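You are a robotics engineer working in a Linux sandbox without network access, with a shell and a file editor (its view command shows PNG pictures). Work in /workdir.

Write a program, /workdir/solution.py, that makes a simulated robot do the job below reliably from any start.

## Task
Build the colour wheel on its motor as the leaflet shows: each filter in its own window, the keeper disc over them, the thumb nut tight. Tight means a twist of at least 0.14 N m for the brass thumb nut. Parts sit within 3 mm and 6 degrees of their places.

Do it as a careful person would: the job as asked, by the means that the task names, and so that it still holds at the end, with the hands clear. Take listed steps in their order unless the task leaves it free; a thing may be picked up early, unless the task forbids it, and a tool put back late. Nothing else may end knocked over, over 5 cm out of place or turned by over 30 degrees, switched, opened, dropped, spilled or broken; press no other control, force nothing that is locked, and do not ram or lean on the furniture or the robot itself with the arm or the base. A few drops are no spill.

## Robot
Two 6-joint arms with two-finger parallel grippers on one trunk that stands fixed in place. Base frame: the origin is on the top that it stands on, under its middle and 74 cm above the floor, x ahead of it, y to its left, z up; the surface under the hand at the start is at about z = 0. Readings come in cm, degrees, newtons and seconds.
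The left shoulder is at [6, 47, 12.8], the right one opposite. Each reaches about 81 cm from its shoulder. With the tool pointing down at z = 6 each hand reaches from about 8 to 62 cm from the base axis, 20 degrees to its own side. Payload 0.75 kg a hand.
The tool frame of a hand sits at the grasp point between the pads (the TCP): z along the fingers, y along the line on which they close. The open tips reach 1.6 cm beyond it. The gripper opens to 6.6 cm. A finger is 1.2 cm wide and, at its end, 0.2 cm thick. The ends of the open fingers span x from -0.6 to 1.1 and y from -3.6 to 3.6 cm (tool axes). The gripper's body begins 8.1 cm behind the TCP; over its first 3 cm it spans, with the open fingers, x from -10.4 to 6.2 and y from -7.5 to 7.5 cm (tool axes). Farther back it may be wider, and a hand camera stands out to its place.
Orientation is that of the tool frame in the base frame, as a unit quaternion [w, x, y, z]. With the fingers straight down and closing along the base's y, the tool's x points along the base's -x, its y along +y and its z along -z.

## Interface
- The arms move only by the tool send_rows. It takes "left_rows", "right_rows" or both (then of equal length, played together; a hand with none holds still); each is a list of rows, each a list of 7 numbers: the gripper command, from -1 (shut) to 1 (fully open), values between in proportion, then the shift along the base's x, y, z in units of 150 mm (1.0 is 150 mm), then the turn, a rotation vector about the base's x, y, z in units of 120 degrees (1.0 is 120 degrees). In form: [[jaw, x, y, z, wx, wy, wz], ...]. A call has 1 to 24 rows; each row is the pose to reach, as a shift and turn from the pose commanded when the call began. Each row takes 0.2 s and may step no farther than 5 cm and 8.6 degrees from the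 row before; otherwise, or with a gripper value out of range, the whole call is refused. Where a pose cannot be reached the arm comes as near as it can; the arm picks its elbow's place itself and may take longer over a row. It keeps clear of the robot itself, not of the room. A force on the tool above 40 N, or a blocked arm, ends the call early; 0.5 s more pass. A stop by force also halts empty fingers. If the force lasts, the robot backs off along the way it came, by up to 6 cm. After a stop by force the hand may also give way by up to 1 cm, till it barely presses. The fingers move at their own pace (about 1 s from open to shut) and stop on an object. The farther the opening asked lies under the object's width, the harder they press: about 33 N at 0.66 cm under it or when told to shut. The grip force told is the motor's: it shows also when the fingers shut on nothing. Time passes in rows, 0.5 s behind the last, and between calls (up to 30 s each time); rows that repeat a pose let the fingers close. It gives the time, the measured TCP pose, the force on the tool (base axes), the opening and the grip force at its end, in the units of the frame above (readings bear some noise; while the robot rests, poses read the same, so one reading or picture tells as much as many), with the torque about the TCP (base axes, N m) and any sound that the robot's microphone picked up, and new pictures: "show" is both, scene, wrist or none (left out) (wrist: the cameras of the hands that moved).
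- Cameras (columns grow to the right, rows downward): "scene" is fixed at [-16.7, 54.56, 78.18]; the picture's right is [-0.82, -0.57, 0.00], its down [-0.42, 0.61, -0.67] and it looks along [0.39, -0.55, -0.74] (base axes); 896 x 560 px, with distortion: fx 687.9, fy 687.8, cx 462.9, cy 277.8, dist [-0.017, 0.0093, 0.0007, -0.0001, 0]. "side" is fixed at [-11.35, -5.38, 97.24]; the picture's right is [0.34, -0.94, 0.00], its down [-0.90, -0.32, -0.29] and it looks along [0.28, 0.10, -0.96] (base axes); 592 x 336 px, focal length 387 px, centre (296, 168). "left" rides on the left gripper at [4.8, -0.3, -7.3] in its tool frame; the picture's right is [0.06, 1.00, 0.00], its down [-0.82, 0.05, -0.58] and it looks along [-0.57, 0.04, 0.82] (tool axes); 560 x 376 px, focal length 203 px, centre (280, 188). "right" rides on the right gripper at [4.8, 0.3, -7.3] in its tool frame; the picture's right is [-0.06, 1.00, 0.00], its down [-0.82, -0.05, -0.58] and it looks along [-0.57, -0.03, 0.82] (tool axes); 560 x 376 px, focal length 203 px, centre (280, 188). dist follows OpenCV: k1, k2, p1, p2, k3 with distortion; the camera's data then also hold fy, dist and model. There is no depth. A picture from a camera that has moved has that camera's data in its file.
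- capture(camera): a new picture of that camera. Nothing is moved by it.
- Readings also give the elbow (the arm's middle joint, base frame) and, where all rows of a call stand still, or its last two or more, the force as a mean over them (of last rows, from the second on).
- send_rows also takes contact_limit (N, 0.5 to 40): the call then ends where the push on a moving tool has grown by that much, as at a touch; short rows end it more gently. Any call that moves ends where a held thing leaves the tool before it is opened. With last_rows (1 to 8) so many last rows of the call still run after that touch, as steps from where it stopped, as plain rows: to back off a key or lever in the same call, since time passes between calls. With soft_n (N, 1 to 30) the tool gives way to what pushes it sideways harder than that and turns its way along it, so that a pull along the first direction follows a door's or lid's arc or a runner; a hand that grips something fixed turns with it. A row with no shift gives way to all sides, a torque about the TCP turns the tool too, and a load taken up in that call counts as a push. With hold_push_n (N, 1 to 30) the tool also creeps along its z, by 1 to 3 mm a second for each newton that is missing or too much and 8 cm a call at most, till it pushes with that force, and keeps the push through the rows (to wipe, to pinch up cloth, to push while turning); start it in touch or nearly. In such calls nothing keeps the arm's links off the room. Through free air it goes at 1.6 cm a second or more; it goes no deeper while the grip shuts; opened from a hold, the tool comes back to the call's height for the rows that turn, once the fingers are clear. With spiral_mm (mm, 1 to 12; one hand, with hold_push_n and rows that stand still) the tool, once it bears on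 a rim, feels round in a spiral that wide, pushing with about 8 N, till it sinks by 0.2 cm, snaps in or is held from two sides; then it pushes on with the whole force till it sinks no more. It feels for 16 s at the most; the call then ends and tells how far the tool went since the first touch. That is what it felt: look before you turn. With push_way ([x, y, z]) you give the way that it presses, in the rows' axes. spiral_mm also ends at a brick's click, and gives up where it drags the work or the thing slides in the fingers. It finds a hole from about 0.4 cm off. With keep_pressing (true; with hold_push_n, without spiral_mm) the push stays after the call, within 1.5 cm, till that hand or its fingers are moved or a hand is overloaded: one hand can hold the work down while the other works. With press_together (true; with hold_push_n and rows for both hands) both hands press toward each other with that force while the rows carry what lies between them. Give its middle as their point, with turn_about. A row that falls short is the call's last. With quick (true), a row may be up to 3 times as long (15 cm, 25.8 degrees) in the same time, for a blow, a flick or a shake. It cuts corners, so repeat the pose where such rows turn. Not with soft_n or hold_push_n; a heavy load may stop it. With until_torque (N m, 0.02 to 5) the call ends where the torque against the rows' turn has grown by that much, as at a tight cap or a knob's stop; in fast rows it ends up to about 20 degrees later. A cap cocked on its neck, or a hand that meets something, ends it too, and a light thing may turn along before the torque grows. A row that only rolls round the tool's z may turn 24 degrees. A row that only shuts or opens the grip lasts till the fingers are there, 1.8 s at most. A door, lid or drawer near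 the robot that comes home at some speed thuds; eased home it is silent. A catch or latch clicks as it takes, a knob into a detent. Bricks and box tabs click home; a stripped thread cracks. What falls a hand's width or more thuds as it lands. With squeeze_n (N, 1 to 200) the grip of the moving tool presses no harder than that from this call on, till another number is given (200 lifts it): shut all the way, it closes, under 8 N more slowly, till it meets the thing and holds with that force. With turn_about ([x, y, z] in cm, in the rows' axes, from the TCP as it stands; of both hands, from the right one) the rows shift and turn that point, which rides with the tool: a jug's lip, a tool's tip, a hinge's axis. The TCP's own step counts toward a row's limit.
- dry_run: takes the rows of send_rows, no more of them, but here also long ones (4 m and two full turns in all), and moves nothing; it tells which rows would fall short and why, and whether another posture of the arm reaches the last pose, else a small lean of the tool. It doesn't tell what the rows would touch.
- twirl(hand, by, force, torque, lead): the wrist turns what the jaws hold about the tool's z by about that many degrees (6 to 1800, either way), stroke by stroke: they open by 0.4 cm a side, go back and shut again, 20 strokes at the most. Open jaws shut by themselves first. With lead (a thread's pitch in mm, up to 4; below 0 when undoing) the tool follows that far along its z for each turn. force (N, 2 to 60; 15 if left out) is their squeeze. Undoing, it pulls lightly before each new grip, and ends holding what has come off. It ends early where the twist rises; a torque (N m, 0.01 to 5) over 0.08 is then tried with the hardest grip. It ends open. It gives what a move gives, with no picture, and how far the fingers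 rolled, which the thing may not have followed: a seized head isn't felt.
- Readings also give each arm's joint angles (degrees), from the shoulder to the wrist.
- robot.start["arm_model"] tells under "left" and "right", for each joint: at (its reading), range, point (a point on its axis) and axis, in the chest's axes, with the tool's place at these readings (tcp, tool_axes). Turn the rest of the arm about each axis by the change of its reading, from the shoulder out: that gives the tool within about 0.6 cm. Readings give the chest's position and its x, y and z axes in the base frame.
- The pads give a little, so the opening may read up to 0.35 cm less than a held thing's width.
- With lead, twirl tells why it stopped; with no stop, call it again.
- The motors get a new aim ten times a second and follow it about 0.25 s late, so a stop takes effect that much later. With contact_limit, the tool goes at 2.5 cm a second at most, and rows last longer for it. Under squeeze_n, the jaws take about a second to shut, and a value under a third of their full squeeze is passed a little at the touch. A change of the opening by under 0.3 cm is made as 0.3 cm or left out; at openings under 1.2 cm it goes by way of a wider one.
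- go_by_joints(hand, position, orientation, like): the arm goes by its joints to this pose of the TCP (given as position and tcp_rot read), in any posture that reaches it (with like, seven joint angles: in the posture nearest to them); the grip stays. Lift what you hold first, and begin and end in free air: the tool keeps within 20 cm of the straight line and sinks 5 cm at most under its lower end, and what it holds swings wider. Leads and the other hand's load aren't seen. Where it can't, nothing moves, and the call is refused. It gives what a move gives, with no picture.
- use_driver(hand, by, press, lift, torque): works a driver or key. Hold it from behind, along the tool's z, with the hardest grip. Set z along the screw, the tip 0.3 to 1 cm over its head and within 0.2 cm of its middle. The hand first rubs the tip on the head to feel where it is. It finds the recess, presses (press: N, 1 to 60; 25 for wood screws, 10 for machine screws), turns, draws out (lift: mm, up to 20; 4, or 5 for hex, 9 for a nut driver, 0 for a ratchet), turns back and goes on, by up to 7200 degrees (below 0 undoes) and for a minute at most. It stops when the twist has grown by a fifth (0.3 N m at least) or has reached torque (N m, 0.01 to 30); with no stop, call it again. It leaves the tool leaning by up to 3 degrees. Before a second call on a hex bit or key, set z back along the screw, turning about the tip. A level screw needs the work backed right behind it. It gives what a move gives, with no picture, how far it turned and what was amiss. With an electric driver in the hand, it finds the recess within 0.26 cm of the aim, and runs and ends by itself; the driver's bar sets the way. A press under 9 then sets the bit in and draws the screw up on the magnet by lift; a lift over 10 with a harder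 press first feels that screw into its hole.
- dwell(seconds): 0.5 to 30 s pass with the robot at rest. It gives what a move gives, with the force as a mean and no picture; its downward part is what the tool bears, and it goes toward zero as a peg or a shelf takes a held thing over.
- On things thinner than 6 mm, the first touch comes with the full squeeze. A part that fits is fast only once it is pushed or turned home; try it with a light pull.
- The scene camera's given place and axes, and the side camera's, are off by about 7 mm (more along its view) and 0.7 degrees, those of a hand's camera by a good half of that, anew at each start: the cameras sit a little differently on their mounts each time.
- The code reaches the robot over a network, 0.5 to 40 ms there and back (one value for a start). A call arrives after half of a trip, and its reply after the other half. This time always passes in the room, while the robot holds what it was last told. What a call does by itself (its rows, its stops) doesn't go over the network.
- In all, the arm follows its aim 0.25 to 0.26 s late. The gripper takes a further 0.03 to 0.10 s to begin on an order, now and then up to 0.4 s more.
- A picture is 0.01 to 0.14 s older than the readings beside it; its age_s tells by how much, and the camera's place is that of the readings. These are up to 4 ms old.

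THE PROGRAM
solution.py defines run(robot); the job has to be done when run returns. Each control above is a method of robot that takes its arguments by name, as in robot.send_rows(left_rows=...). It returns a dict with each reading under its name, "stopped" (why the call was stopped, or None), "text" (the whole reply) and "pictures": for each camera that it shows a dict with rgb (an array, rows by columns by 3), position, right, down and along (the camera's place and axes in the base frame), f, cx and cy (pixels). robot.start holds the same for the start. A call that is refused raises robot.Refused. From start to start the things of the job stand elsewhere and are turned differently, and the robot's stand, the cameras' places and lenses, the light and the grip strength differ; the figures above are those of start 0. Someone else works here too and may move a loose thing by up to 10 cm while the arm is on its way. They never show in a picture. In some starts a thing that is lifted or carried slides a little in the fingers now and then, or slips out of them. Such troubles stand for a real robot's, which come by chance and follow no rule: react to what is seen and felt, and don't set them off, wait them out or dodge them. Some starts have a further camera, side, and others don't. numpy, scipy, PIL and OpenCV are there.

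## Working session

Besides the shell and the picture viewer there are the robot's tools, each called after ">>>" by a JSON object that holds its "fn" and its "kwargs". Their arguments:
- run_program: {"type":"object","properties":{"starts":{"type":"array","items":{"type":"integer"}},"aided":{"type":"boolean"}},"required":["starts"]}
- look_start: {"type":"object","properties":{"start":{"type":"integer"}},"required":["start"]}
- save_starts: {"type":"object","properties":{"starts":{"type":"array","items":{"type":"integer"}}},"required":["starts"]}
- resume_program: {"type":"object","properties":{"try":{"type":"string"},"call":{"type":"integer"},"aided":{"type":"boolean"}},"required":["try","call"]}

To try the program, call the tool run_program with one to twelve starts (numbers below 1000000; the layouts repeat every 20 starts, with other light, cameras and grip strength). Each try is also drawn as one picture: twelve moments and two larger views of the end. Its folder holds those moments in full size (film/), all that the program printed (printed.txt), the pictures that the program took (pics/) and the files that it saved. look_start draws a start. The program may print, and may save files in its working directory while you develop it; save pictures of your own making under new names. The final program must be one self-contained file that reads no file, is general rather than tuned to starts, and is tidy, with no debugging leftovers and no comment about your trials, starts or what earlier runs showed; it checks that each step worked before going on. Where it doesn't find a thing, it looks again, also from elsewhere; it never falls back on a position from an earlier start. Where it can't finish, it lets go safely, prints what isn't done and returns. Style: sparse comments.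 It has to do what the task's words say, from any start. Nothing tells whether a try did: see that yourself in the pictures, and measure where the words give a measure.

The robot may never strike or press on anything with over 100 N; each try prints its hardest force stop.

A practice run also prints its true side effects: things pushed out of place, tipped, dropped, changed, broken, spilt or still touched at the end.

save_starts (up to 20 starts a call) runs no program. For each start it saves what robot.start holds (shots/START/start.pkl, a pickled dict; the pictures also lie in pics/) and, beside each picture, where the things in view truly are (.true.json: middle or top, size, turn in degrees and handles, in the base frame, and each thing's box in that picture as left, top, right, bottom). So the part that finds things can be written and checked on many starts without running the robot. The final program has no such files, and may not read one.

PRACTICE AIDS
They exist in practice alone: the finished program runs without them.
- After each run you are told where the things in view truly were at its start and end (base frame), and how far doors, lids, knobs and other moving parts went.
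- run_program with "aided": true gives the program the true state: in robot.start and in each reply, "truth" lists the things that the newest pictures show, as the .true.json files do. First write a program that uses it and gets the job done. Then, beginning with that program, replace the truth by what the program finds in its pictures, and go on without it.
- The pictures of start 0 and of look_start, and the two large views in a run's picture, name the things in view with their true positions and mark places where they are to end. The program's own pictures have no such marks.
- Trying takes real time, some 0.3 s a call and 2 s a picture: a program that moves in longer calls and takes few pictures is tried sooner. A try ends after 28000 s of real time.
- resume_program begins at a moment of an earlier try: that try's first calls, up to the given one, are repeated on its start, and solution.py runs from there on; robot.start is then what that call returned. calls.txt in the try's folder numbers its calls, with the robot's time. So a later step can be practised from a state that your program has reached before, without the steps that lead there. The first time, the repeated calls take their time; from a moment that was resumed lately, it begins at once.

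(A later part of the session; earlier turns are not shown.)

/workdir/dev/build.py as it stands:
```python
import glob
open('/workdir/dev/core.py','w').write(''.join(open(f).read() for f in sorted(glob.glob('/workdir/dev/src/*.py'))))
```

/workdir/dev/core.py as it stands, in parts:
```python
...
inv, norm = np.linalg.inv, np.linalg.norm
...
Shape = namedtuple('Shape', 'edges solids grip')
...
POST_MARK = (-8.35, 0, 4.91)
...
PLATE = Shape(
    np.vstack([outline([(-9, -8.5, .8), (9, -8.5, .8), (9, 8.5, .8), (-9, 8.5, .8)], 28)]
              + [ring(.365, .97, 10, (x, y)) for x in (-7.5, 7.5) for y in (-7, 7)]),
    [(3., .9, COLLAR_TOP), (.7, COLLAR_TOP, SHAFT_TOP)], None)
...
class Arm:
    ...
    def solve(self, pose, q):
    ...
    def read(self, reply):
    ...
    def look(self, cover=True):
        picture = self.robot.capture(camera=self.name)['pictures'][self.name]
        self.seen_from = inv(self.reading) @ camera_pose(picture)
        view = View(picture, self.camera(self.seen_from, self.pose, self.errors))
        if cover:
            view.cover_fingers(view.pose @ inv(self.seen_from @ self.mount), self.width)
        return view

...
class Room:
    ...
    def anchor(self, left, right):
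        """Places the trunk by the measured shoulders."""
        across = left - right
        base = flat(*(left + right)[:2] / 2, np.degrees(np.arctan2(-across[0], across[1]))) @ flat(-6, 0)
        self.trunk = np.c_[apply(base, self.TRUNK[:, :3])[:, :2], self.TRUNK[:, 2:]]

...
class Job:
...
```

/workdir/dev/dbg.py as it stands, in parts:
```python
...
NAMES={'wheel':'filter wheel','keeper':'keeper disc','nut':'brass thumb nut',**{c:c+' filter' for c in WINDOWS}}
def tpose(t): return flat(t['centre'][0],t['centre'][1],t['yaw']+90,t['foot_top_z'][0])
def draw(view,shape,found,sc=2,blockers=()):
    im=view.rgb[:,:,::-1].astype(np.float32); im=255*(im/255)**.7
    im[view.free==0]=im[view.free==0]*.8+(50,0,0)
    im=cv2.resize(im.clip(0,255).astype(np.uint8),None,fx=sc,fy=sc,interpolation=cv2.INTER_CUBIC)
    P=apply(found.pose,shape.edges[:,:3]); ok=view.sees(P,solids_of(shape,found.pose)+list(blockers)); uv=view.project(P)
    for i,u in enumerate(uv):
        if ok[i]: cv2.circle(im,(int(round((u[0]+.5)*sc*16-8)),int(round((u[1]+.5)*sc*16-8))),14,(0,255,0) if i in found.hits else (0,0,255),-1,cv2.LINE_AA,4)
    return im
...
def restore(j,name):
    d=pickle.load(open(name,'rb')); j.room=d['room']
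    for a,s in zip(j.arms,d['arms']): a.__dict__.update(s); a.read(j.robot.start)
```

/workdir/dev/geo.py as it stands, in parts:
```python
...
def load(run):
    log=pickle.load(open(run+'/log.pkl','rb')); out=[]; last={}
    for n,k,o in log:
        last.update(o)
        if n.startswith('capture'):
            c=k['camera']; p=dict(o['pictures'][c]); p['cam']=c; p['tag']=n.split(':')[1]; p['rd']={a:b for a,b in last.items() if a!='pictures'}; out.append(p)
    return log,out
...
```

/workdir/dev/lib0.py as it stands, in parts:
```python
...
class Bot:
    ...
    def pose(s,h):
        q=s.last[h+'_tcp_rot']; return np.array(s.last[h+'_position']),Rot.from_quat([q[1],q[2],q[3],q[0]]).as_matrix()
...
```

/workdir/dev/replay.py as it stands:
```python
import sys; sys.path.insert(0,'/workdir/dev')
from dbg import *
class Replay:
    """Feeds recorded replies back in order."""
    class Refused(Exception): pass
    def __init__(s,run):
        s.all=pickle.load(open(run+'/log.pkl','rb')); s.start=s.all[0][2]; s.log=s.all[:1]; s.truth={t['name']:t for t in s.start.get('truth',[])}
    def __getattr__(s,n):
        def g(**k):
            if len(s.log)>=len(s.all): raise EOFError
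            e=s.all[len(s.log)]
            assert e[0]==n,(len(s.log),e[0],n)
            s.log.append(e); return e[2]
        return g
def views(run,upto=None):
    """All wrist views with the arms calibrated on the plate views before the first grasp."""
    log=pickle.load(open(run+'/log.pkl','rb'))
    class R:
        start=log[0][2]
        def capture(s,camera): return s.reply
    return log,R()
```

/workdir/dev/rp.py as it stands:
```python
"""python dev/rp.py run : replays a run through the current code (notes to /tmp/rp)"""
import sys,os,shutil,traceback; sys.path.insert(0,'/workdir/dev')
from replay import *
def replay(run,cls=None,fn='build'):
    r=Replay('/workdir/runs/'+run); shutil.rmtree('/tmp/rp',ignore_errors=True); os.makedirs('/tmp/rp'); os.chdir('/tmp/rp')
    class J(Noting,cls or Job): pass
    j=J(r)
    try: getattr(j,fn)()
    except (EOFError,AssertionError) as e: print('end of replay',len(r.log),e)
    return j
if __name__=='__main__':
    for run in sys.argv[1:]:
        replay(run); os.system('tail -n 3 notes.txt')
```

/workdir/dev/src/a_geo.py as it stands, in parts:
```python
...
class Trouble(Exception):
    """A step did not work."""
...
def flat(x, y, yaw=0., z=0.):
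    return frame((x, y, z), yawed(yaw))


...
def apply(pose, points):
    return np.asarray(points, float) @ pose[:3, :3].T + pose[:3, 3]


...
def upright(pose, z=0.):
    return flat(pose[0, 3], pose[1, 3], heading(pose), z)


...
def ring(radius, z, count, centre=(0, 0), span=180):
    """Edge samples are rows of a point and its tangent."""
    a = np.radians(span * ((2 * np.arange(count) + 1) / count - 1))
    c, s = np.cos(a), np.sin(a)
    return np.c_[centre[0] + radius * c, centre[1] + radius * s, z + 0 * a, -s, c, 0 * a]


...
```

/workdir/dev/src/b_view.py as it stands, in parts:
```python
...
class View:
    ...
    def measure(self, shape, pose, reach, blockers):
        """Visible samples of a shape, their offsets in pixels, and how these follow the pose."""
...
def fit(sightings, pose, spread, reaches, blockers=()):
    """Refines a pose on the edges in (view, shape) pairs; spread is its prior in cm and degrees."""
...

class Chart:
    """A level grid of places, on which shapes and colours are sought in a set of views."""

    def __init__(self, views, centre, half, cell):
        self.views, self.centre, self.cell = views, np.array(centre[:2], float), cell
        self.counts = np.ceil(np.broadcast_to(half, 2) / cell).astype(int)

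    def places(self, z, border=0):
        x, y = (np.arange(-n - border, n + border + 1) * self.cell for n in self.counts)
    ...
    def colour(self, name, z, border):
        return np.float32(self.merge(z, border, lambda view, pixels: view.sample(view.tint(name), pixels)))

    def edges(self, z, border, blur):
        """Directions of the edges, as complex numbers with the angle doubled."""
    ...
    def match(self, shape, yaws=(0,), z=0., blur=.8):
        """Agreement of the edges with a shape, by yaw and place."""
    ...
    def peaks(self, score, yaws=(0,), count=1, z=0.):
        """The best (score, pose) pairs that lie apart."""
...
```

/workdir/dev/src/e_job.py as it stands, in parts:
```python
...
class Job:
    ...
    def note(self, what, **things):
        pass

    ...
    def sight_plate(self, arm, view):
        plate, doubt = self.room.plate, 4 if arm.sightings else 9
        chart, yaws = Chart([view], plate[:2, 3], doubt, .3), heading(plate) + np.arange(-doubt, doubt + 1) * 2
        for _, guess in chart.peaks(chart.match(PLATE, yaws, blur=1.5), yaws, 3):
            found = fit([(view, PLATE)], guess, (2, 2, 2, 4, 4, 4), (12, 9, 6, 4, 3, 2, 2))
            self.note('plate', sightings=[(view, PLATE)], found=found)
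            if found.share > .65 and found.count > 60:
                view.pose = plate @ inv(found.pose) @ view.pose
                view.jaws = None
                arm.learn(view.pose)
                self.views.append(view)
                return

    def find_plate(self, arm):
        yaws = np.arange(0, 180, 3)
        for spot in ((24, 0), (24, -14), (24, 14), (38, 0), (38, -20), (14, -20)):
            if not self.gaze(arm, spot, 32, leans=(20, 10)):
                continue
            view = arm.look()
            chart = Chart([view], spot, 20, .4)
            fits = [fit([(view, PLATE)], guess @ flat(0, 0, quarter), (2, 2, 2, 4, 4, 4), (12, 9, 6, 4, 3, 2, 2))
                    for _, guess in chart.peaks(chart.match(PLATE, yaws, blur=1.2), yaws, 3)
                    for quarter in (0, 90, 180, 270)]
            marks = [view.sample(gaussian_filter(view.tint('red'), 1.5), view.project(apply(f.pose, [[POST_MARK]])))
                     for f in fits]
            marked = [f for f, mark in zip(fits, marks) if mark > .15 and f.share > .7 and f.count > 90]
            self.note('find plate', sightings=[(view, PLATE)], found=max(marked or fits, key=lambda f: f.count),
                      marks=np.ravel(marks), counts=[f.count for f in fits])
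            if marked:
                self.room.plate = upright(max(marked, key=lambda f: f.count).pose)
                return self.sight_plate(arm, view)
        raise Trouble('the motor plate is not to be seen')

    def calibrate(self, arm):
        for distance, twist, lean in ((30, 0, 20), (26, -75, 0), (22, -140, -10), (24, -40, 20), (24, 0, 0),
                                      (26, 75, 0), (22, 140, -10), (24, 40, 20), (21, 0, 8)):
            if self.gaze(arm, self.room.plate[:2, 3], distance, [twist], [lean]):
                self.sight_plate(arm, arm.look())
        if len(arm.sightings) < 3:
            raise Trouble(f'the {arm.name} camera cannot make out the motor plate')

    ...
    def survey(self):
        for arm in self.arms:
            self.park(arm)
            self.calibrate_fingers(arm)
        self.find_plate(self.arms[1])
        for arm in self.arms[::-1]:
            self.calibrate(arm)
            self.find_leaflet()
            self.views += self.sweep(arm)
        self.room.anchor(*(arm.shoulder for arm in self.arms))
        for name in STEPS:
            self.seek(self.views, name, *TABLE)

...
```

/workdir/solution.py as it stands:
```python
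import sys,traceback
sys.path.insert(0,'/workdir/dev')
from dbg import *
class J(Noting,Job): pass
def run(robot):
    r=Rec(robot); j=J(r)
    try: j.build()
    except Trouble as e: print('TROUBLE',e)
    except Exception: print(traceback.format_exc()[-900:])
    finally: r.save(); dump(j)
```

```bash
cd /workdir; python - <<'E'
s=open('dev/src/e_job.py').read()
a=s.index("            fits = [fit([(view, PLATE)], guess @ flat"); b=s.index("    def calibrate(self, arm):")
s=s[:a]+'''            found = max((fit_plate(view, guess @ flat(0, 0, quarter)) for quarter in (0, 90)
                         for _, guess in chart.peaks(chart.match(PLATE, yaws, blur=1.2), yaws, 3)),
                        key=lambda f: f.count * f.share)
            self.note('find plate', sightings=[(view, PLATE)], found=found)
            if found.share > .8 and found.count > 90:
                self.room.plate = upright(found.pose)
                return self.sight_plate(arm, view)
        raise Trouble('the motor plate is not to be seen')

    def orient_plate(self):
        """The plate looks alike from both ends but for the red mark on its index post."""
        def redness(plate):
            return Chart(self.views, apply(plate, POST_MARK), .3, .1).colour('red', POST_MARK[2], 0).mean()

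        self.note('marks', a=redness(self.room.plate), b=redness(self.room.plate @ flat(0, 0, 180)))
        self.room.plate = max((self.room.plate @ flat(0, 0, yaw) for yaw in (0, 180)), key=redness)

'''+s[b:]
s=s.replace("found = fit([(view, PLATE)], guess, (2, 2, 2, 4, 4, 4), (12, 9, 6, 4, 3, 2, 2))","found = fit_plate(view, guess)")
s=s.replace("        self.room.anchor(","        self.orient_plate()\n        self.room.anchor(")
s=s.replace('''            found = max((fit_plate(view, guess @ flat(0, 0, quarter)) for quarter in (0, 90)
                         for _, guess in chart.peaks(chart.match(PLATE, yaws, blur=1.2), yaws, 3)),
                        key=lambda f: f.count * f.share)''','''            guesses = chart.peaks(chart.match(PLATE, yaws, blur=1.2), yaws, 3)
            found = max((fit_plate(view, guess @ flat(0, 0, yaw)) for _, guess in guesses for yaw in (0, 90)),
                        key=lambda f: f.count * f.share)''')
open('dev/src/e_job.py','w').write(s)
s=open('dev/src/b_view.py').read()
s=s.replace('''class Chart:''','''def fit_plate(view, guess):
    return fit([(view, PLATE)], guess, (2, 2, 2, 4, 4, 4), (12, 9, 6, 4, 3, 2, 2))


class Chart:''')
open('dev/src/b_view.py','w').write(s)
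E
python dev/build.py;python dev/rp.py 014_start{1,6}
```

```text
[10] fingers: share 0.99 n 138 at [ 0.51  0.29 -1.17] yaw 0.4 tilt 0.2 
[12] find plate: share 0.99 n 114 at [31.53 -5.41 -0.06] yaw 0.5 tilt 1.2 
[12] plate: share 0.99 n 114 at [31.53 -5.41 -0.06] yaw 0.5 tilt 1.2 
[10] fingers: share 1.00 n 140 at [-0.27 -0.1   0.01] yaw 0.0 tilt 0.5 
[12] find plate: share 0.99 n 143 at [30.93  6.86  0.44] yaw 179.5 tilt 2.2 
[12] plate: share 0.99 n 143 at [30.93  6.86  0.44] yaw 179.5 tilt 2.2 
end of replay 13 
end of replay 13 
```

>>> {"fn": "run_program", "kwargs": {"starts": [1,6], "aided": true}}

```text
start 1: the program ran to its end; ended at 217 s after 123 calls; force stops 0; side effects: cw blue is still touched; picture: runs/015_start1/film.png
truly, at the start (base frame, cm): filter wheel middle [22.5, 18.1, 1.0], turned -71.0 degrees; red filter middle [43.1, 0.5, 0.9], turned -5.0 degrees; green filter middle [37.3, -22.6, 0.9], turned 149.0 degrees; blue filter middle [45.4, -13.2, 0.9], turned 54.0 degrees; yellow filter middle [48.6, -7.1, 0.9], turned -103.0 degrees; purple filter middle [30.4, -23.9, 0.9], turned -11.0 degrees; orange filter middle [15.5, -19.7, 0.9], turned 91.0 degrees; teal filter middle [25.6, -32.9, 0.9], turned -178.0 degrees; pink filter middle [6.4, -23.9, 0.9], turned -180.0 degrees; keeper disc middle [40.8, 20.6, 0.7], turned 27.0 degrees; brass thumb nut middle [27.0, -17.7, 0.8], turned -133.0 degrees; motor plate middle [31.0, -5.0, 4.7], turned -90.0 degrees; colour wheel leaflet middle [66.7, -10.1, 13.3], turned -80.0 degrees
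truly, at the end (base frame, cm): filter wheel middle [31.0, -5.0, 5.6], turned -91.0 degrees; red filter middle [43.1, 0.5, 0.9], turned -5.0 degrees; green filter middle [37.3, -22.6, 0.9], turned 149.0 degrees; blue filter middle [45.4, -13.2, 3.5], turned 54.0 degrees; yellow filter middle [36.2, -7.0, 5.6], turned -77.0 degrees; purple filter middle [30.4, -23.9, 0.9], turned -11.0 degrees; orange filter middle [15.5, -19.7, 0.9], turned 91.0 degrees; teal filter middle [25.6, -32.9, 0.9], turned -178.0 degrees; pink filter middle [6.4, -23.9, 0.9], turned -180.0 degrees; keeper disc middle [40.8, 20.6, 0.7], turned 27.0 degrees; brass thumb nut middle [27.0, -17.7, 0.8], turned -133.0 degrees; motor plate middle [31.0, -5.0, 4.7], turned -90.0 degrees; colour wheel leaflet middle [66.7, -10.1, 13.3], turned -80.0 degrees
TROUBLE the right arm cannot put the blue in its place

start 6: the program ran to its end; ended at 457 s after 319 calls; force stops 0; side effects: cw nut is still touched; picture: runs/015_start6/film.png
truly, at the start (base frame, cm): filter wheel middle [26.8, 27.8, 1.0], turned -98.0 degrees; red filter middle [31.8, -15.8, 0.9], turned -162.0 degrees; green filter middle [52.3, -28.5, 0.9], turned -153.0 degrees; blue filter middle [44.4, -16.2, 0.9], turned -9.0 degrees; yellow filter middle [21.9, -7.3, 0.9], turned 33.0 degrees; purple filter middle [15.5, -25.6, 0.9], turned 121.0 degrees; orange filter middle [49.3, 8.8, 0.9], turned 154.0 degrees; teal filter middle [28.3, -8.1, 0.9], turned 34.0 degrees; pink filter middle [25.9, -23.7, 0.9], turned -100.0 degrees; keeper disc middle [47.2, -7.3, 0.7], turned -7.0 degrees; brass thumb nut middle [7.3, -13.3, 0.8], turned 103.0 degrees; motor plate middle [31.0, 5.0, 4.7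], turned -90.0 degrees; colour wheel leaflet middle [65.9, 5.3, 13.3], turned -88.0 degrees
truly, at the end (base frame, cm): filter wheel middle [31.0, 5.0, 5.6], turned -91.0 degrees; red filter middle [26.7, 1.5, 5.6], turned -107.0 degrees; green filter middle [30.0, -0.5, 5.6], turned -105.0 degrees; blue filter middle [33.7, 0.1, 5.6], turned 48.0 degrees; yellow filter middle [36.2, 3.0, 5.6], turned -4.0 degrees; purple filter middle [36.2, 6.8, 5.6], turned 65.0 degrees; orange filter middle [33.9, 9.8, 5.6], turned 180.0 degrees; teal filter middle [30.1, 10.5, 5.6], turned 84.0 degrees; pink filter middle [26.8, 8.6, 5.6], turned -76.0 degrees; keeper disc middle [31.0, 5.0, 7.3], turned 11.0 degrees; brass thumb nut middle [31.1, 4.8, 10.2], turned 109.0 degrees; motor plate middle [31.0, 5.0, 4.7], turned -90.0 degrees; colour wheel leaflet middle [65.9, 5.3, 13.3], turned -88.0 degrees
```

```bash
cd /workdir; grep -v '] plate' runs/015_start6/notes.txt | cut -c1-175 | sed 's/  */ /g' | awk 'NR<48 || NR>88'; echo; tail -n 16 runs/015_start1/notes.txt | cut -c1-175| sed 's/  */ /g'; ls -l --time-style=full-iso runs/015*/notes.txt runs/015*/solution.py
```

```text
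[5] fingers: share 0.99 n 139 at [ 0.26 -0.22 0. ] yaw 0.5 tilt 0.1 
[10] fingers: share 1.00 n 140 at [-0.27 -0.1 0.01] yaw 0.0 tilt 0.5 
[12] find plate: share 0.98 n 142 at [30.97 6.86 0.43] yaw 179.5 tilt 2.3 
[32] leaflet: score=0.78 at=[55.5 6.5]
[61] leaflet: score=0.82 at=[56. 6.5]
[69] marks: a=0.0 b=0.49
[69] seek wheel: scores=[0.72 0.14 0.14] at=[26.9 29.8] yaw=-8.0 TRUE [26.97 29.69 0. ] -8
[69] seek yellow: scores=[ 0.74 0.39 -0.01] at=[21.7 -5.4] yaw=0.0 TRUE [21.76 -5.36 0. ] 123
[69] seek blue: scores=[0.69 0.44 0.35] at=[ 44.3 -14.5] yaw=0.0 TRUE [ 44.18 -14.46 0. ] 81
[69] seek green: scores=[0.69 0.45 0.42] at=[ 52.3 -26.9] yaw=0.0 TRUE [ 51.98 -26.82 0. ] -63
[69] seek red: scores=[0.71 0.5 0.42] at=[ 31.6 -14. ] yaw=0.0 TRUE [ 31.59 -13.95 0. ] -72
[69] seek pink: scores=[0.51 0.23 0.18] at=[ 25.6 -21.9] yaw=0.0 TRUE [ 25.62 -21.8 0. ] -10
[69] seek teal: scores=[0.75 0.46 0.46] at=[28.2 -6.3] yaw=0.0 TRUE [28.16 -6.22 0. ] 124
[69] seek orange: scores=[0.7 0.39 0.36] at=[49.4 10.5] yaw=0.0 TRUE [49.3 10.5 0. ] -116
[69] seek purple: scores=[0.72 0.37 0.32] at=[ 15.3 -23.6] yaw=0.0 TRUE [ 15.2 -23.61 0. ] -149
[69] seek keeper: scores=[0.63 0.27 0.16] at=[47.2 -5.7] yaw=0.0 TRUE [47.06 -5.58 0. ] 83
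[69] seek nut: scores=[0.65 0.32 0.33] at=[ 7.1 -11.3] yaw=0.0 TRUE [ 7.11 -11.24 0. ] -167
[69] plan wheel: cost=0.0 yaw=307.5 lean=0.0 arm=left target=[30.97 6.86 4.6 ]
[71] locate wheel: share 0.92 n 197 at [27.05 29.77 0.12] yaw -8.4 tilt 0.3 score=0.57 TRUE [26.97 29.69 0. ] -8
[73] locate wheel: share 0.89 n 163 at [27.03 29.78 0.09] yaw -8.3 tilt 0.3 score=0.51 TRUE [26.97 29.69 0. ] -8
[74] grasp: miss=[-0.07 0.02 -0.02 -0.04 0.27 0.29]
[77] held wheel: share 0.85 n 142 at [26.85 29.85 2.4 ] yaw -8.7 tilt 0.5 change=[-0. -0.05 -0.01 -0.1 0.18 0.11] width=3.25 TRUE [26.77 29.8 2.2 ] -8
[79] held wheel: share 0.85 n 141 at [30.88 6.98 10.3 ] yaw -0.3 tilt 0.1 change=[-0.03 0.01 0.02 0.01 -0.06 -0.1 ] width=3.25 TRUE [30.87 6.96 10.2 ] -0
[87] above: miss=[-0.02 0.07 5.19 0.12 0.15 0.08]
[88] below: miss=[ 0.02 0. 3.62 -0. 0.13 -0.27]
[94] above: miss=[ 0.03 -0. 1.57 0.13 -0.22 -0.2 ]
[95] below: miss=[ 0.01 -0.03 0.05 0.01 0.02 -0.06]
[97] plan yellow: cost=2.52 yaw=285.0 lean=6.0 arm=left target=[36.22 4.87 4.83]
[100] locate yellow: share 0.95 n 77 at [21.62 -5.29 0.11] yaw -0.0 tilt 0.3 score=0.95 TRUE [21.76 -5.36 0. ] 123
[102] locate yellow: share 0.95 n 77 at [21.61 -5.3 0.06] yaw -0.0 tilt 0.1 score=0.95 TRUE [21.76 -5.36 0. ] 123
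[104] grasp: miss=[ 0.03 0.04 0.08 -0.08 -0.04 0.12]
[107] held yellow: share 0.85 n 64 at [21.67 -5.37 2.37] yaw 0.0 tilt 1.4 change=[-0.07 -0.02 0.1 -1.43 -0.68 0.14] width=3.0 TRUE [21.66 -5.36 2.4 ] 123
[109] held yellow: share 0.83 n 62 at [36.22 4.93 7.42] yaw -35.3 tilt 1.9 change=[ 0.02 -0.06 -0.08 1.56 0.42 -0.15] width=3.0 TRUE [36.35 4.91 7.3 ] 87
[109] wheel: share 0.93 n 104 at [30.91 6.88 4.66] yaw -0.8 tilt 0.1 TRUE [30.97 6.86 4.6 ] -0
[113] above: miss=[-0.01 0.01 0.89 0.04 -0.11 0.06]
[114] below: miss=[-0.04 -0.03 -0.2 -0.1 0.18 0.11]
[116] plan blue: cost=2.2 yaw=37.5 lean=0.0 arm=right target=[33.64 1.99 4.84]
[120] locate blue: share 0.96 n 77 at [ 44.31 -14.34 0.09] yaw -0.0 tilt 0.3 score=0.95 TRUE [ 44.18 -14.46 0. ] 81
[122] locate blue: share 0.94 n 75 at [ 44.37 -14.34 0.07] yaw -0.0 tilt 0.1 score=0.95 TRUE [ 44.18 -14.46 0. ] 81
[123] grasp: miss=[-0.05 0.04 -0.04 -0.48 0.02 0.09]
[126] held blue: share 0.82 n 66 at [ 44.34 -14.24 2.32] yaw -0.0 tilt 0.8 change=[-0.04 0.01 0.02 -0.24 -0.98 0.01] width=3.05 TRUE [ 44.19 -14.36 2.2 ] 81
[128] held blue: share 0.73 n 59 at [33.45 1.87 7.03] yaw 59.4 tilt 4.4 change=[ 0.09 -0.05 -0.11 1.56 3.3 -0. ] width=3.05 TRUE [33.43 1.84 6.8 ] 140
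[128] wheel: share 0.84 n 88 at [30.97 6.9 4.64] yaw 0.8 tilt 0.1 TRUE [30.97 6.86 4.6 ] 1
[136] above: miss=[0.02 0.13 1.04 0.42 0. 0.11]
[137] below: miss=[ 0.05 -0.04 -0.26 -0.01 0.02 0.03]
[139] plan green: cost=2.16 yaw=7.5 lean=0.0 arm=right target=[30.08 1.38 4.82]
[142] locate green: share 0.95 n 76 at [ 52.3 -26.74 0.14] yaw -0.0 tilt 0.5 score=0.94 TRUE [ 51.98 -26.82 0. ] -63
[242] above: miss=[ 0.04 -0.02 0.93 -0.01 -0.03 -0.18]
[243] below: miss=[ 0.1 -0.05 -0.15 -0.15 -0.2 0.21]
[245] plan purple: cost=4.58 yaw=127.5 lean=18.0 arm=right target=[36.29 8.59 4.83]
[250] locate purple: share 0.94 n 77 at [ 15.41 -23.57 -0.03] yaw 0.0 tilt 0.5 score=0.95 TRUE [ 15.2 -23.61 0. ] -149
[252] locate purple: share 0.90 n 74 at [ 15.42 -23.58 0.03] yaw 0.0 tilt 0.3 score=0.94 TRUE [ 15.2 -23.61 0. ] -149
[254] grasp: miss=[ 0.03 -0.07 -0.07 -0.12 0.12 -0.36]
[257] held purple: share 0.76 n 61 at [ 15.53 -23.5 2.54] yaw -0.2 tilt 2.0 change=[-0.09 0.02 0. -1.87 -0.13 0.6 ] width=3.05 TRUE [ 15.41 -23.51 2.5 ] -149
[259] held purple: share 0.77 n 61 at [36.38 8.87 8.26] yaw -56.7 tilt 1.7 change=[ 0.05 -0.01 0.01 -0.02 -0.11 0.01] width=3.05 TRUE [36.38 8.71 8.2 ] 154
[259] wheel: share 0.96 n 44 at [30.95 6.95 4.65] yaw -1.9 tilt 0.2 TRUE [30.97 6.86 4.6 ] -1
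[263] above: miss=[ 0.05 0.02 1.1 -0.01 -0.13 -0.01]
[264] below: miss=[ 0.05 -0.07 -0.15 -0.1 -0.01 -0.08]
[266] plan keeper: cost=2.21 yaw=45.0 lean=12.0 arm=right target=[30.97 6.86 6.6 ]
[269] locate keeper: share 0.85 n 92 at [47.19 -5.51 0.1 ] yaw 0.0 tilt 0.4 score=0.58 TRUE [47.06 -5.58 0. ] 83
[271] locate keeper: share 0.81 n 79 at [47.2 -5.51 0.13] yaw -0.0 tilt 0.2 score=0.54 TRUE [47.06 -5.58 0. ] 83
[274] grasp: miss=[ 0.02 -0.03 -0.09 -0.08 -0.01 0.1 ]
[277] held keeper: share 0.80 n 71 at [47.21 -5.62 2.39] yaw -0.1 tilt 0.4 change=[ 0.01 0.01 -0.01 0.34 -0.36 -0.07] width=2.67 TRUE [47.16 -5.68 2.2 ] 83
[279] held keeper: share 0.71 n 63 at [30.83 6.9 10.95] yaw 19.6 tilt 0.1 change=[ 0.02 -0.02 -0.02 -0.07 0.5 0.01] width=2.67 TRUE [30.87 6.96 10.8 ] 102
[280] above: miss=[ 0.01 0.01 3.31 0. -0.01 -0.06]
[281] below: miss=[ 0.04 0.04 1.69 0.18 -0.06 -0.06]
[282] held keeper: share 0.82 n 73 at [31.01 6.9 8.32] yaw 19.5 tilt 0.4 change=[-0.01 -0. -0.02 0.29 -0.14 -0.06] width=2.67 TRUE [30.97 6.96 8.1 ] 102
[283] below: miss=[ 0.05 0.1 1.04 0.89 -0.63 0.29]
[285] plan nut: cost=0.13 yaw=30.0 lean=0.0 arm=right target=[18. 2. 0.]
[288] locate nut: share 0.95 n 61 at [ 7.27 -11.35 0.03] yaw -0.0 tilt 0.0 score=0.84 TRUE [ 7.11 -11.24 0. ] -167
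[290] locate nut: share 0.75 n 48 at [ 7.1 -11.4 0.32] yaw -0.0 tilt 0.2 score=0.81 TRUE [ 7.11 -11.24 0. ] -167
[291] grasp: miss=[ 0.08 0.09 0.08 0.47 -0.11 -0.37]
[294] held nut: share 0.69 n 41 at [ 7.26 -11.14 2.72] yaw -0.0 tilt 1.7 change=[-0.23 0.01 0.2 -0.45 1.64 0.01] width=2.3 TRUE [ 7.11 -11.04 2.6 ] -172
[296] held nut: share 0.64 n 38 at [17.92 2.11 2.51] yaw 45.2 tilt 1.3 change=[-0.03 -0.03 0.07 0.79 -0.89 -0.02] width=2.3 TRUE [17.83 2.07 2.4 ] -127
[301] above: miss=[ 0.05 0. 0.79 -0.13 -0.26 0.01]
[302] below: miss=[-0.04 -0.03 0.01 -0.18 0.2 -0.25]
[304] plan nut: cost=2.46 yaw=285.0 lean=0.0 arm=left target=[30.97 6.86 8. ]
[308] locate nut: share 0.89 n 57 at [17.8 1.89 0.04] yaw -0.0 tilt 0.2 score=0.84 TRUE [17.92 1.87 0. ] -128
[310] locate nut: share 0.73 n 47 at [17.78 1.98 0.2 ] yaw -0.0 tilt 0.3 score=0.79 TRUE [17.92 1.87 0. ] -128
[311] grasp: miss=[-0.1 -0.04 0.06 0.17 0.28 0.14]
[314] held nut: share 0.75 n 47 at [17.59 1.98 2.34] yaw -0.1 tilt 2.4 change=[-0.03 -0.07 0.1 0.56 2.18 -0. ] width=2.42 TRUE [17.73 1.97 2.2 ] -129
[316] held nut: share 0.78 n 46 at [31.03 6.74 10.77] yaw -20.2 tilt 1.7 change=[-0.1 -0.01 -0.17 -1.02 1.69 0.05] width=2.3 TRUE [31.07 6.66 10.5 ] -160
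[317] above: miss=[ 0.01 -0.02 1.67 0.18 0.07 -0.06]
[318] below: miss=[ 0. -0.05 1.65 -0.7 -0.4 0.01]
[319] held nut: share 0.78 n 46 at [31. 6.71 9.57] yaw -20.2 tilt 2.1 change=[-0.07 0.02 0.09 -0.87 -0.9 0.06] width=2.3 TRUE [31.07 6.66 9.3 ] -161

[90] above: miss=[ 0.02 0.06 1.41 0.25 -0.04 -0.07]
[91] below: miss=[ 0.05 -0. 0.1 -0.11 -0. -0.2 ]
[93] plan yellow: cost=3.13 yaw=30.0 lean=12.0 arm=right target=[36.79 -7.34 4.88]
[96] locate yellow: share 0.95 n 76 at [49.09 -7.38 0.06] yaw -0.0 tilt 0.3 score=0.95 TRUE [49.09 -7.44 0. ] -13
[98] locate yellow: share 0.96 n 77 at [49.06 -7.38 0.08] yaw -0.0 tilt 0.3 score=0.95 TRUE [49.09 -7.44 0. ] -13
[99] grasp: miss=[ 0.02 -0.11 0.05 -0.06 0.04 -0.06]
[102] held yellow: share 0.89 n 72 at [49.21 -7.39 2.57] yaw -0.1 tilt 0.7 change=[-0.07 0.01 0.08 0.31 -0.65 -0.06] width=3.06 TRUE [49.09 -7.44 2.5 ] -13
[104] held yellow: share 0.90 n 73 at [36.63 -7.33 7.12] yaw 25.2 tilt 0.6 change=[ 0.02 -0.03 -0.03 -0.22 -0.03 0.04] width=3.06 TRUE [36.59 -7.4 7. ] 12
[104] wheel: share 0.95 n 82 at [31.44 -5.5 4.6 ] yaw -0.1 tilt 0.3 TRUE [31.48 -5.42 4.6 ] 0
[110] above: miss=[ 0.05 -0.01 0.78 0.05 -0.04 -0.03]
[111] below: miss=[-0.05 0.03 -0.19 0.36 -0.42 -0.16]
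[113] plan blue: cost=2.16 yaw=37.5 lean=0.0 arm=right target=[ 34.23 -10.35 4.78]
[116] locate blue: share 0.95 n 75 at [ 45.89 -13.53 0.06] yaw 0.0 tilt 0.5 score=0.95 TRUE [ 45.92 -13.56 0. ] 144
[118] locate blue: share 0.84 n 66 at [ 45.9 -13.51 0.05] yaw -0.0 tilt 0.0 score=0.95 TRUE [ 45.92 -13.56 0. ] 144
[120] grasp: miss=[-0.03 0.03 0. -0. -0.06 0.18]
[123] held blue: share 0.89 n 67 at [ 45.87 -13.46 2.63] yaw 0.0 tilt 3.1 change=[-0. 0.04 0. -2.61 1.41 -0. ] width=3.01 TRUE [ 45.92 -13.56 2.6 ] 144
-rw-r--r-- 1 agent agent  5065 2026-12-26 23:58:03.531552826 +0000 runs/015_start1/notes.txt
-rw-r--r-- 1 agent agent   293 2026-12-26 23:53:04.389618533 +0000 runs/015_start1/solution.py
-rw-r--r-- 1 agent agent 13730 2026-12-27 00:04:58.363912367 +0000 runs/015_start6/notes.txt
-rw-r--r-- 1 agent agent   293 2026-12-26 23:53:04.909169955 +0000 runs/015_start6/solution.py
```

```bash
cd /workdir/runs/015_start6; ls f3*; python ../../dev/zoom.py ../../dev/a.png 2 $(for f in f288* f290* f294* f308* f310* f314* f316* f319*; do echo $f:440,150,680,390; done) ; cat ../../dev/zoom.py
```

```text
f308_76_locate_nut.jpg
f310_77_locate_nut.jpg
f314_78_held_nut.jpg
f316_79_held_nut.jpg
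f319_80_held_nut.jpg
import sys,cv2,numpy as np
# zoom.py out scale file:x0,y0,x1,y1[:gamma] ...
out,sc=sys.argv[1],int(sys.argv[2]); ims=[]
for a in sys.argv[3:]:
    p=a.split(':'); x0,y0,x1,y1=map(int,p[1].split(','))
    im=cv2.imread(p[0])[y0:y1,x0:x1]
    if len(p)>2: im=(255*(im/255.)**float(p[2])).astype(np.uint8)
    im=cv2.resize(im,None,fx=sc,fy=sc,interpolation=cv2.INTER_CUBIC)
    for x in range((x0//10+1)*10,x1,10):
        cv2.line(im,(int((x-x0+.5)*sc),0),(int((x-x0+.5)*sc),6),(0,255,255),1)
        if x%20==0: cv2.putText(im,str(x),(int((x-x0)*sc)-10,18),0,0.4,(0,255,255),1)
    for y in range((y0//10+1)*10,y1,10):
        cv2.line(im,(0,int((y-y0+.5)*sc)),(6,int((y-y0+.5)*sc)),(0,255,255),1)
        if y%20==0: cv2.putText(im,str(y),(8,int((y-y0)*sc)+6),0,0.4,(0,255,255),1)
    ims.append(im)
H=max(i.shape[0] for i in ims)
cv2.imwrite(out,np.hstack([np.pad(i,((0,H-i.shape[0]),(0,4),(0,0))) for i in ims]))
```

View /workdir/dev/a.png

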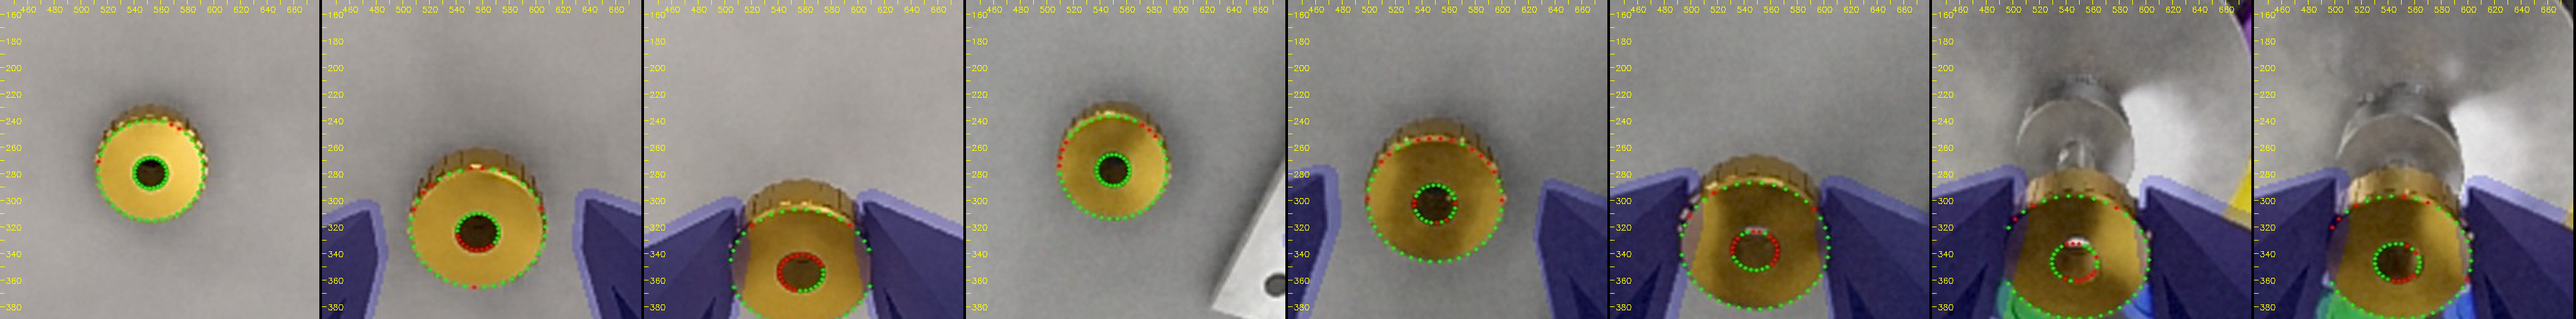

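```bash
cd /workdir; cat > dev/t20.py <<'E'
import sys; sys.path.insert(0,'dev')
from dbg import *
log=pickle.load(open('runs/015_start6/log.pkl','rb')); ims=[]
for k in (290,294,310,314,316,319):
    p=list(log[k][2]['pictures'].values())[0]['rgb'][112:205,230:322,::-1]
    ims.append(cv2.resize((255*(p/255.)**.7).astype(np.uint8),None,fx=5,fy=5,interpolation=cv2.INTER_CUBIC))
cv2.imwrite('dev/a.png',np.vstack([np.hstack(ims[:3]),np.hstack(ims[3:])]))
print([ (t['name'],t) for t in log[319][2]['truth'] if 'nut' in t['name']])
E
python dev/t20.py
```

```text
[('brass thumb nut', {'name': 'brass thumb nut', 'centre': [31.1, 4.8, 10.2], 'size': [2.6, 2.6, 1.5], 'yaw': 109.0, 'tilt': 3, 'foot_top_z': [9.3, 11.0]})]
```

View /workdir/dev/a.png

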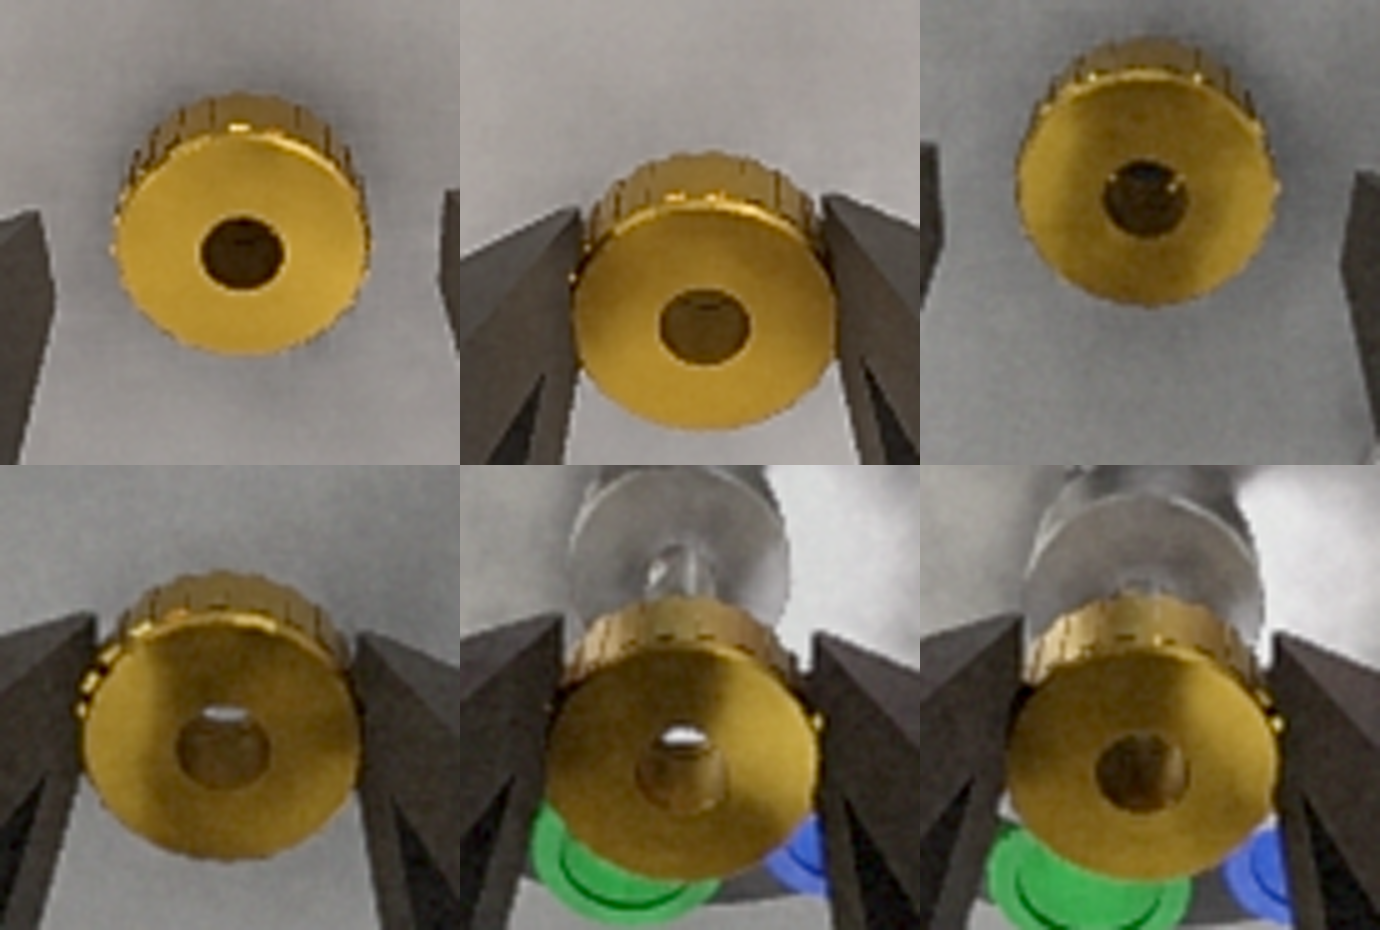

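```bash
cd /workdir; cat >> dev/dbg.py <<'E'
def view_at(run,k,job=None):
    """Calibrated wrist view of call k of a run, with the arm."""
    log=LOGS.setdefault(run,None) or pickle.load(open(f'/workdir/runs/{run}/log.pkl','rb')); LOGS[run]=log
    class R:
        start=log[k][2]; 
        def capture(s,camera): return log[k][2]
    r=R(); r.start=log[0][2]; j=Job(r); r.start=log[k][2]; restore(j,job or f'/workdir/runs/{run}/job.pkl')
    arm=next(a for a in j.arms if a.name==log[k][1]['camera'])
    T={t['name']:t for e in log[:k+1] for t in e[2].get('truth',[])}
    tr=lambda n: j.room.plate@inv(tpose(T['motor plate']))@flat(*T[NAMES[n]]['centre'][:2],T[NAMES[n]]['yaw']+90,T[NAMES[n]]['centre'][2]-T[NAMES[n]]['size'][2]/2)
    return arm.look(),arm,j,tr
LOGS={}
E
cat > dev/t21.py <<'E'
import sys; sys.path.insert(0,'dev')
from dbg import *
D=[]
for k in (288,290,294,296,308,310,314,316,319):
    v,a,j,tr=view_at('015_start6',k); p=tr('nut')
    if p[2,3]<.2: p[2,3]=0
    D.append((v,p))
def shape(x): return Shape(np.vstack([ring(x[0],x[1],40),ring(x[2],1.5,24),ring(x[3],x[4],40)]),[(min(x[0],x[3]),x[4],x[1])],None)
x=np.array([1.27,1.45,.41,1.28,.05]); P=[p for v,p in D]
for it in range(6):
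    S=shape(x); A=[];b=[]
    for i,(v,p0) in enumerate(D):
        f=fit([(v,S)],P[i],(.3,.3,.003,.3,.3,3),(3,2,2)); P[i]=f.pose
        seen,off,st,J=v.measure(S,f.pose,2,()); rad=S.edges[seen,:2]/norm(S.edges[seen,:2],axis=1)[:,None]; dr=(J[:,:2]*rad).sum(1)
        M=np.zeros((len(seen),5+2*len(D))); M[:,5+2*i:7+2*i]=J[:,:2]; t=seen<40;h=(seen>=40)&(seen<64);bo=seen>=64
        M[t,0]=dr[t];M[t,1]=J[t,2];M[h,2]=dr[h];M[bo,3]=dr[bo];M[bo,4]=J[bo,2]
        w=np.clip((st-1.5)/6,0,1)/(1+(off/.6)**2); A.append(M*w[:,None]); b.append(off*w)
        if it==5: print(f.pose[:3,3]-p0[:3,3],'%.2f'%f.share,'free',fit([(v,S)],P[i],(.3,.3,.3,.5,.5,3),(3,2,2)).pose[:3,3]-p0[:3,3])
    A=np.vstack(A);b=np.concatenate(b); d=np.linalg.solve(A.T@A+np.eye(A.shape[1])*50,A.T@b); x+=d[:5]; print(x.round(3))
ims=[draw(v,S,fit([(v,S)],p,(.3,.3,.003,.3,.3,3),(2,)),5)[560:1025,1150:1610] for (v,_),p in zip(D,P)]
cv2.imwrite('dev/a.png',np.vstack([np.hstack(ims[1:5]),np.hstack(ims[5:])]))
E
python dev/t21.py
```

```text
Traceback (most recent call last):
  File "/workdir/dev/t21.py", line 5, in <module>
    v,a,j,tr=view_at('015_start6',k); p=tr('nut')
             ~~~~~~~^^^^^^^^^^^^^^^^
  File "/workdir/dev/dbg.py", line 55, in view_at
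    r=R(); r.start=log[0][2]; j=Job(r); r.start=log[k][2]; restore(j,job or f'/workdir/runs/{run}/job.pkl')
                                                           ~~~~~~~^^^^^^^^^^^^^^^^^^^^^^^^^^^^^^^^^^^^^^^^^
  File "/workdir/dev/dbg.py", line 48, in restore
    for a,s in zip(j.arms,d['arms']): a.__dict__.update(s); a.read(j.robot.start)
                                                            ~~~~~~^^^^^^^^^^^^^^^
  File "/workdir/dev/core.py", line 466, in read
    w, x, y, z = reply[self.name + '_tcp_rot']
                 ~~~~~^^^^^^^^^^^^^^^^^^^^^^^^
KeyError: 'left_tcp_rot'
```

View /workdir/dev/a.png

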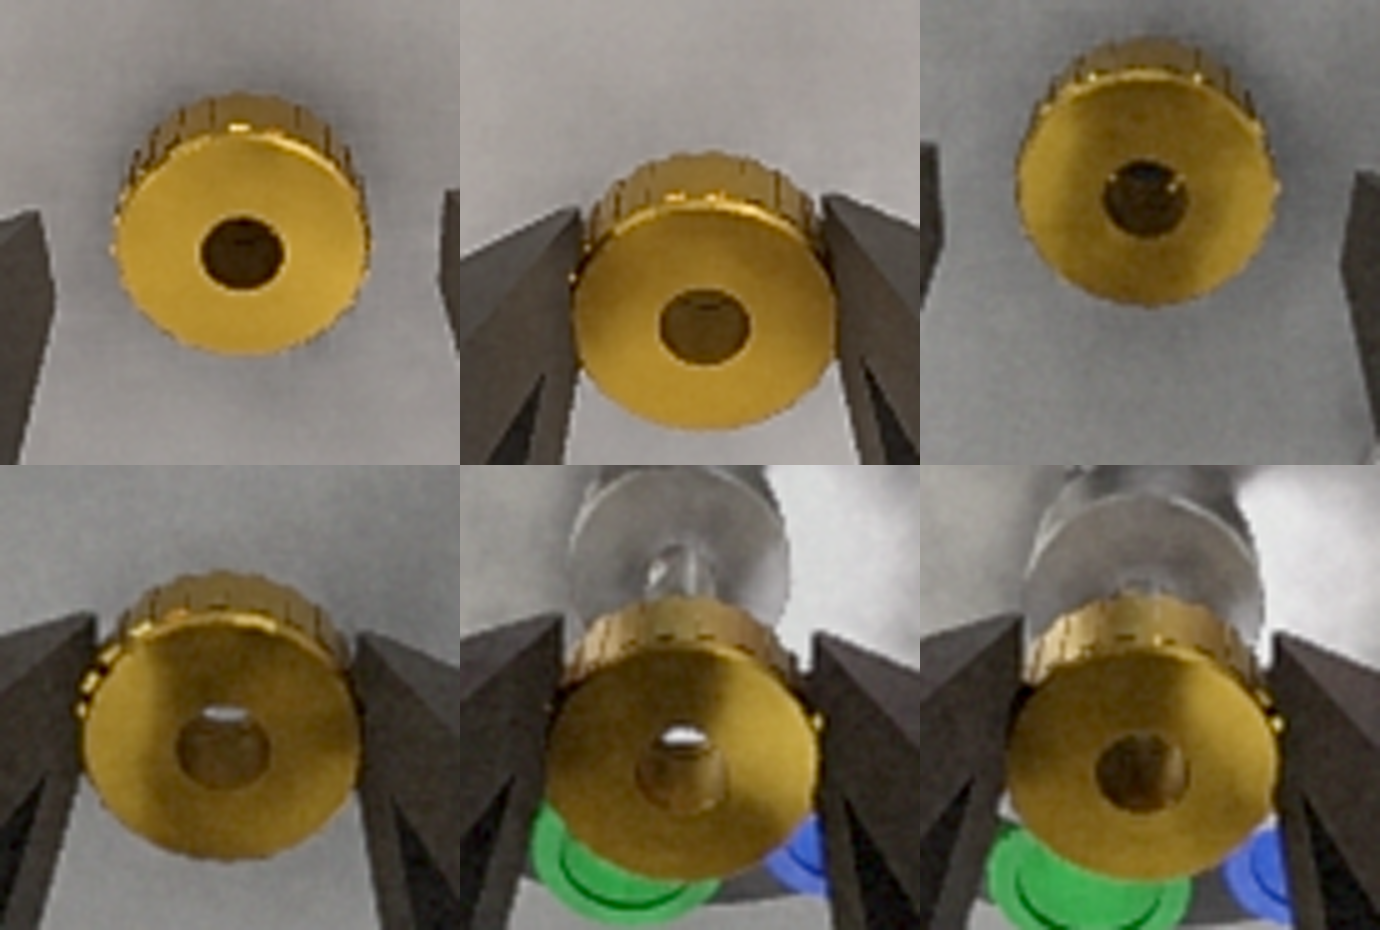

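```bash
cd /workdir; python - <<'E'
s=open('dev/dbg.py').read()
s=s.replace("r.start=log[k][2]; restore","r.start={a:b for e in log[:k+1] for a,b in e[2].items()}; restore")
open('dev/dbg.py','w').write(s)
E
python dev/t21.py
```

```text
[1.27 1.47 0.42 1.28 0.16]
[1.27 1.48 0.42 1.29 0.25]
[1.27 1.49 0.42 1.3  0.29]
[1.27 1.49 0.43 1.3  0.32]
[1.27 1.49 0.43 1.3  0.33]
[ 0.18 -0.11 -0.  ] 0.95 free [ 0.19 -0.11 -0.04]
[ 0.19 -0.07  0.  ] 0.79 free [ 0.14 -0.09  0.09]
[ 0.29 -0.06  0.  ] 0.89 free [ 0.27 -0.07  0.05]
[0.11 0.08 0.  ] 0.93 free [0.1  0.07 0.02]
[-0.12 -0.01 -0.  ] 0.90 free [-0.12 -0.03 -0.06]
[-0.12  0.    0.  ] 0.82 free [-0.13  0.04  0.07]
[-0.1  -0.08 -0.  ] 0.88 free [-0.1  -0.09 -0.02]
[-0.06 -0.13 -0.  ] 0.66 free [-0.07 -0.15 -0.03]
[-0.1  -0.04 -0.  ] 0.84 free [-0.1  -0.07 -0.03]
[1.27 1.49 0.43 1.3  0.33]
```

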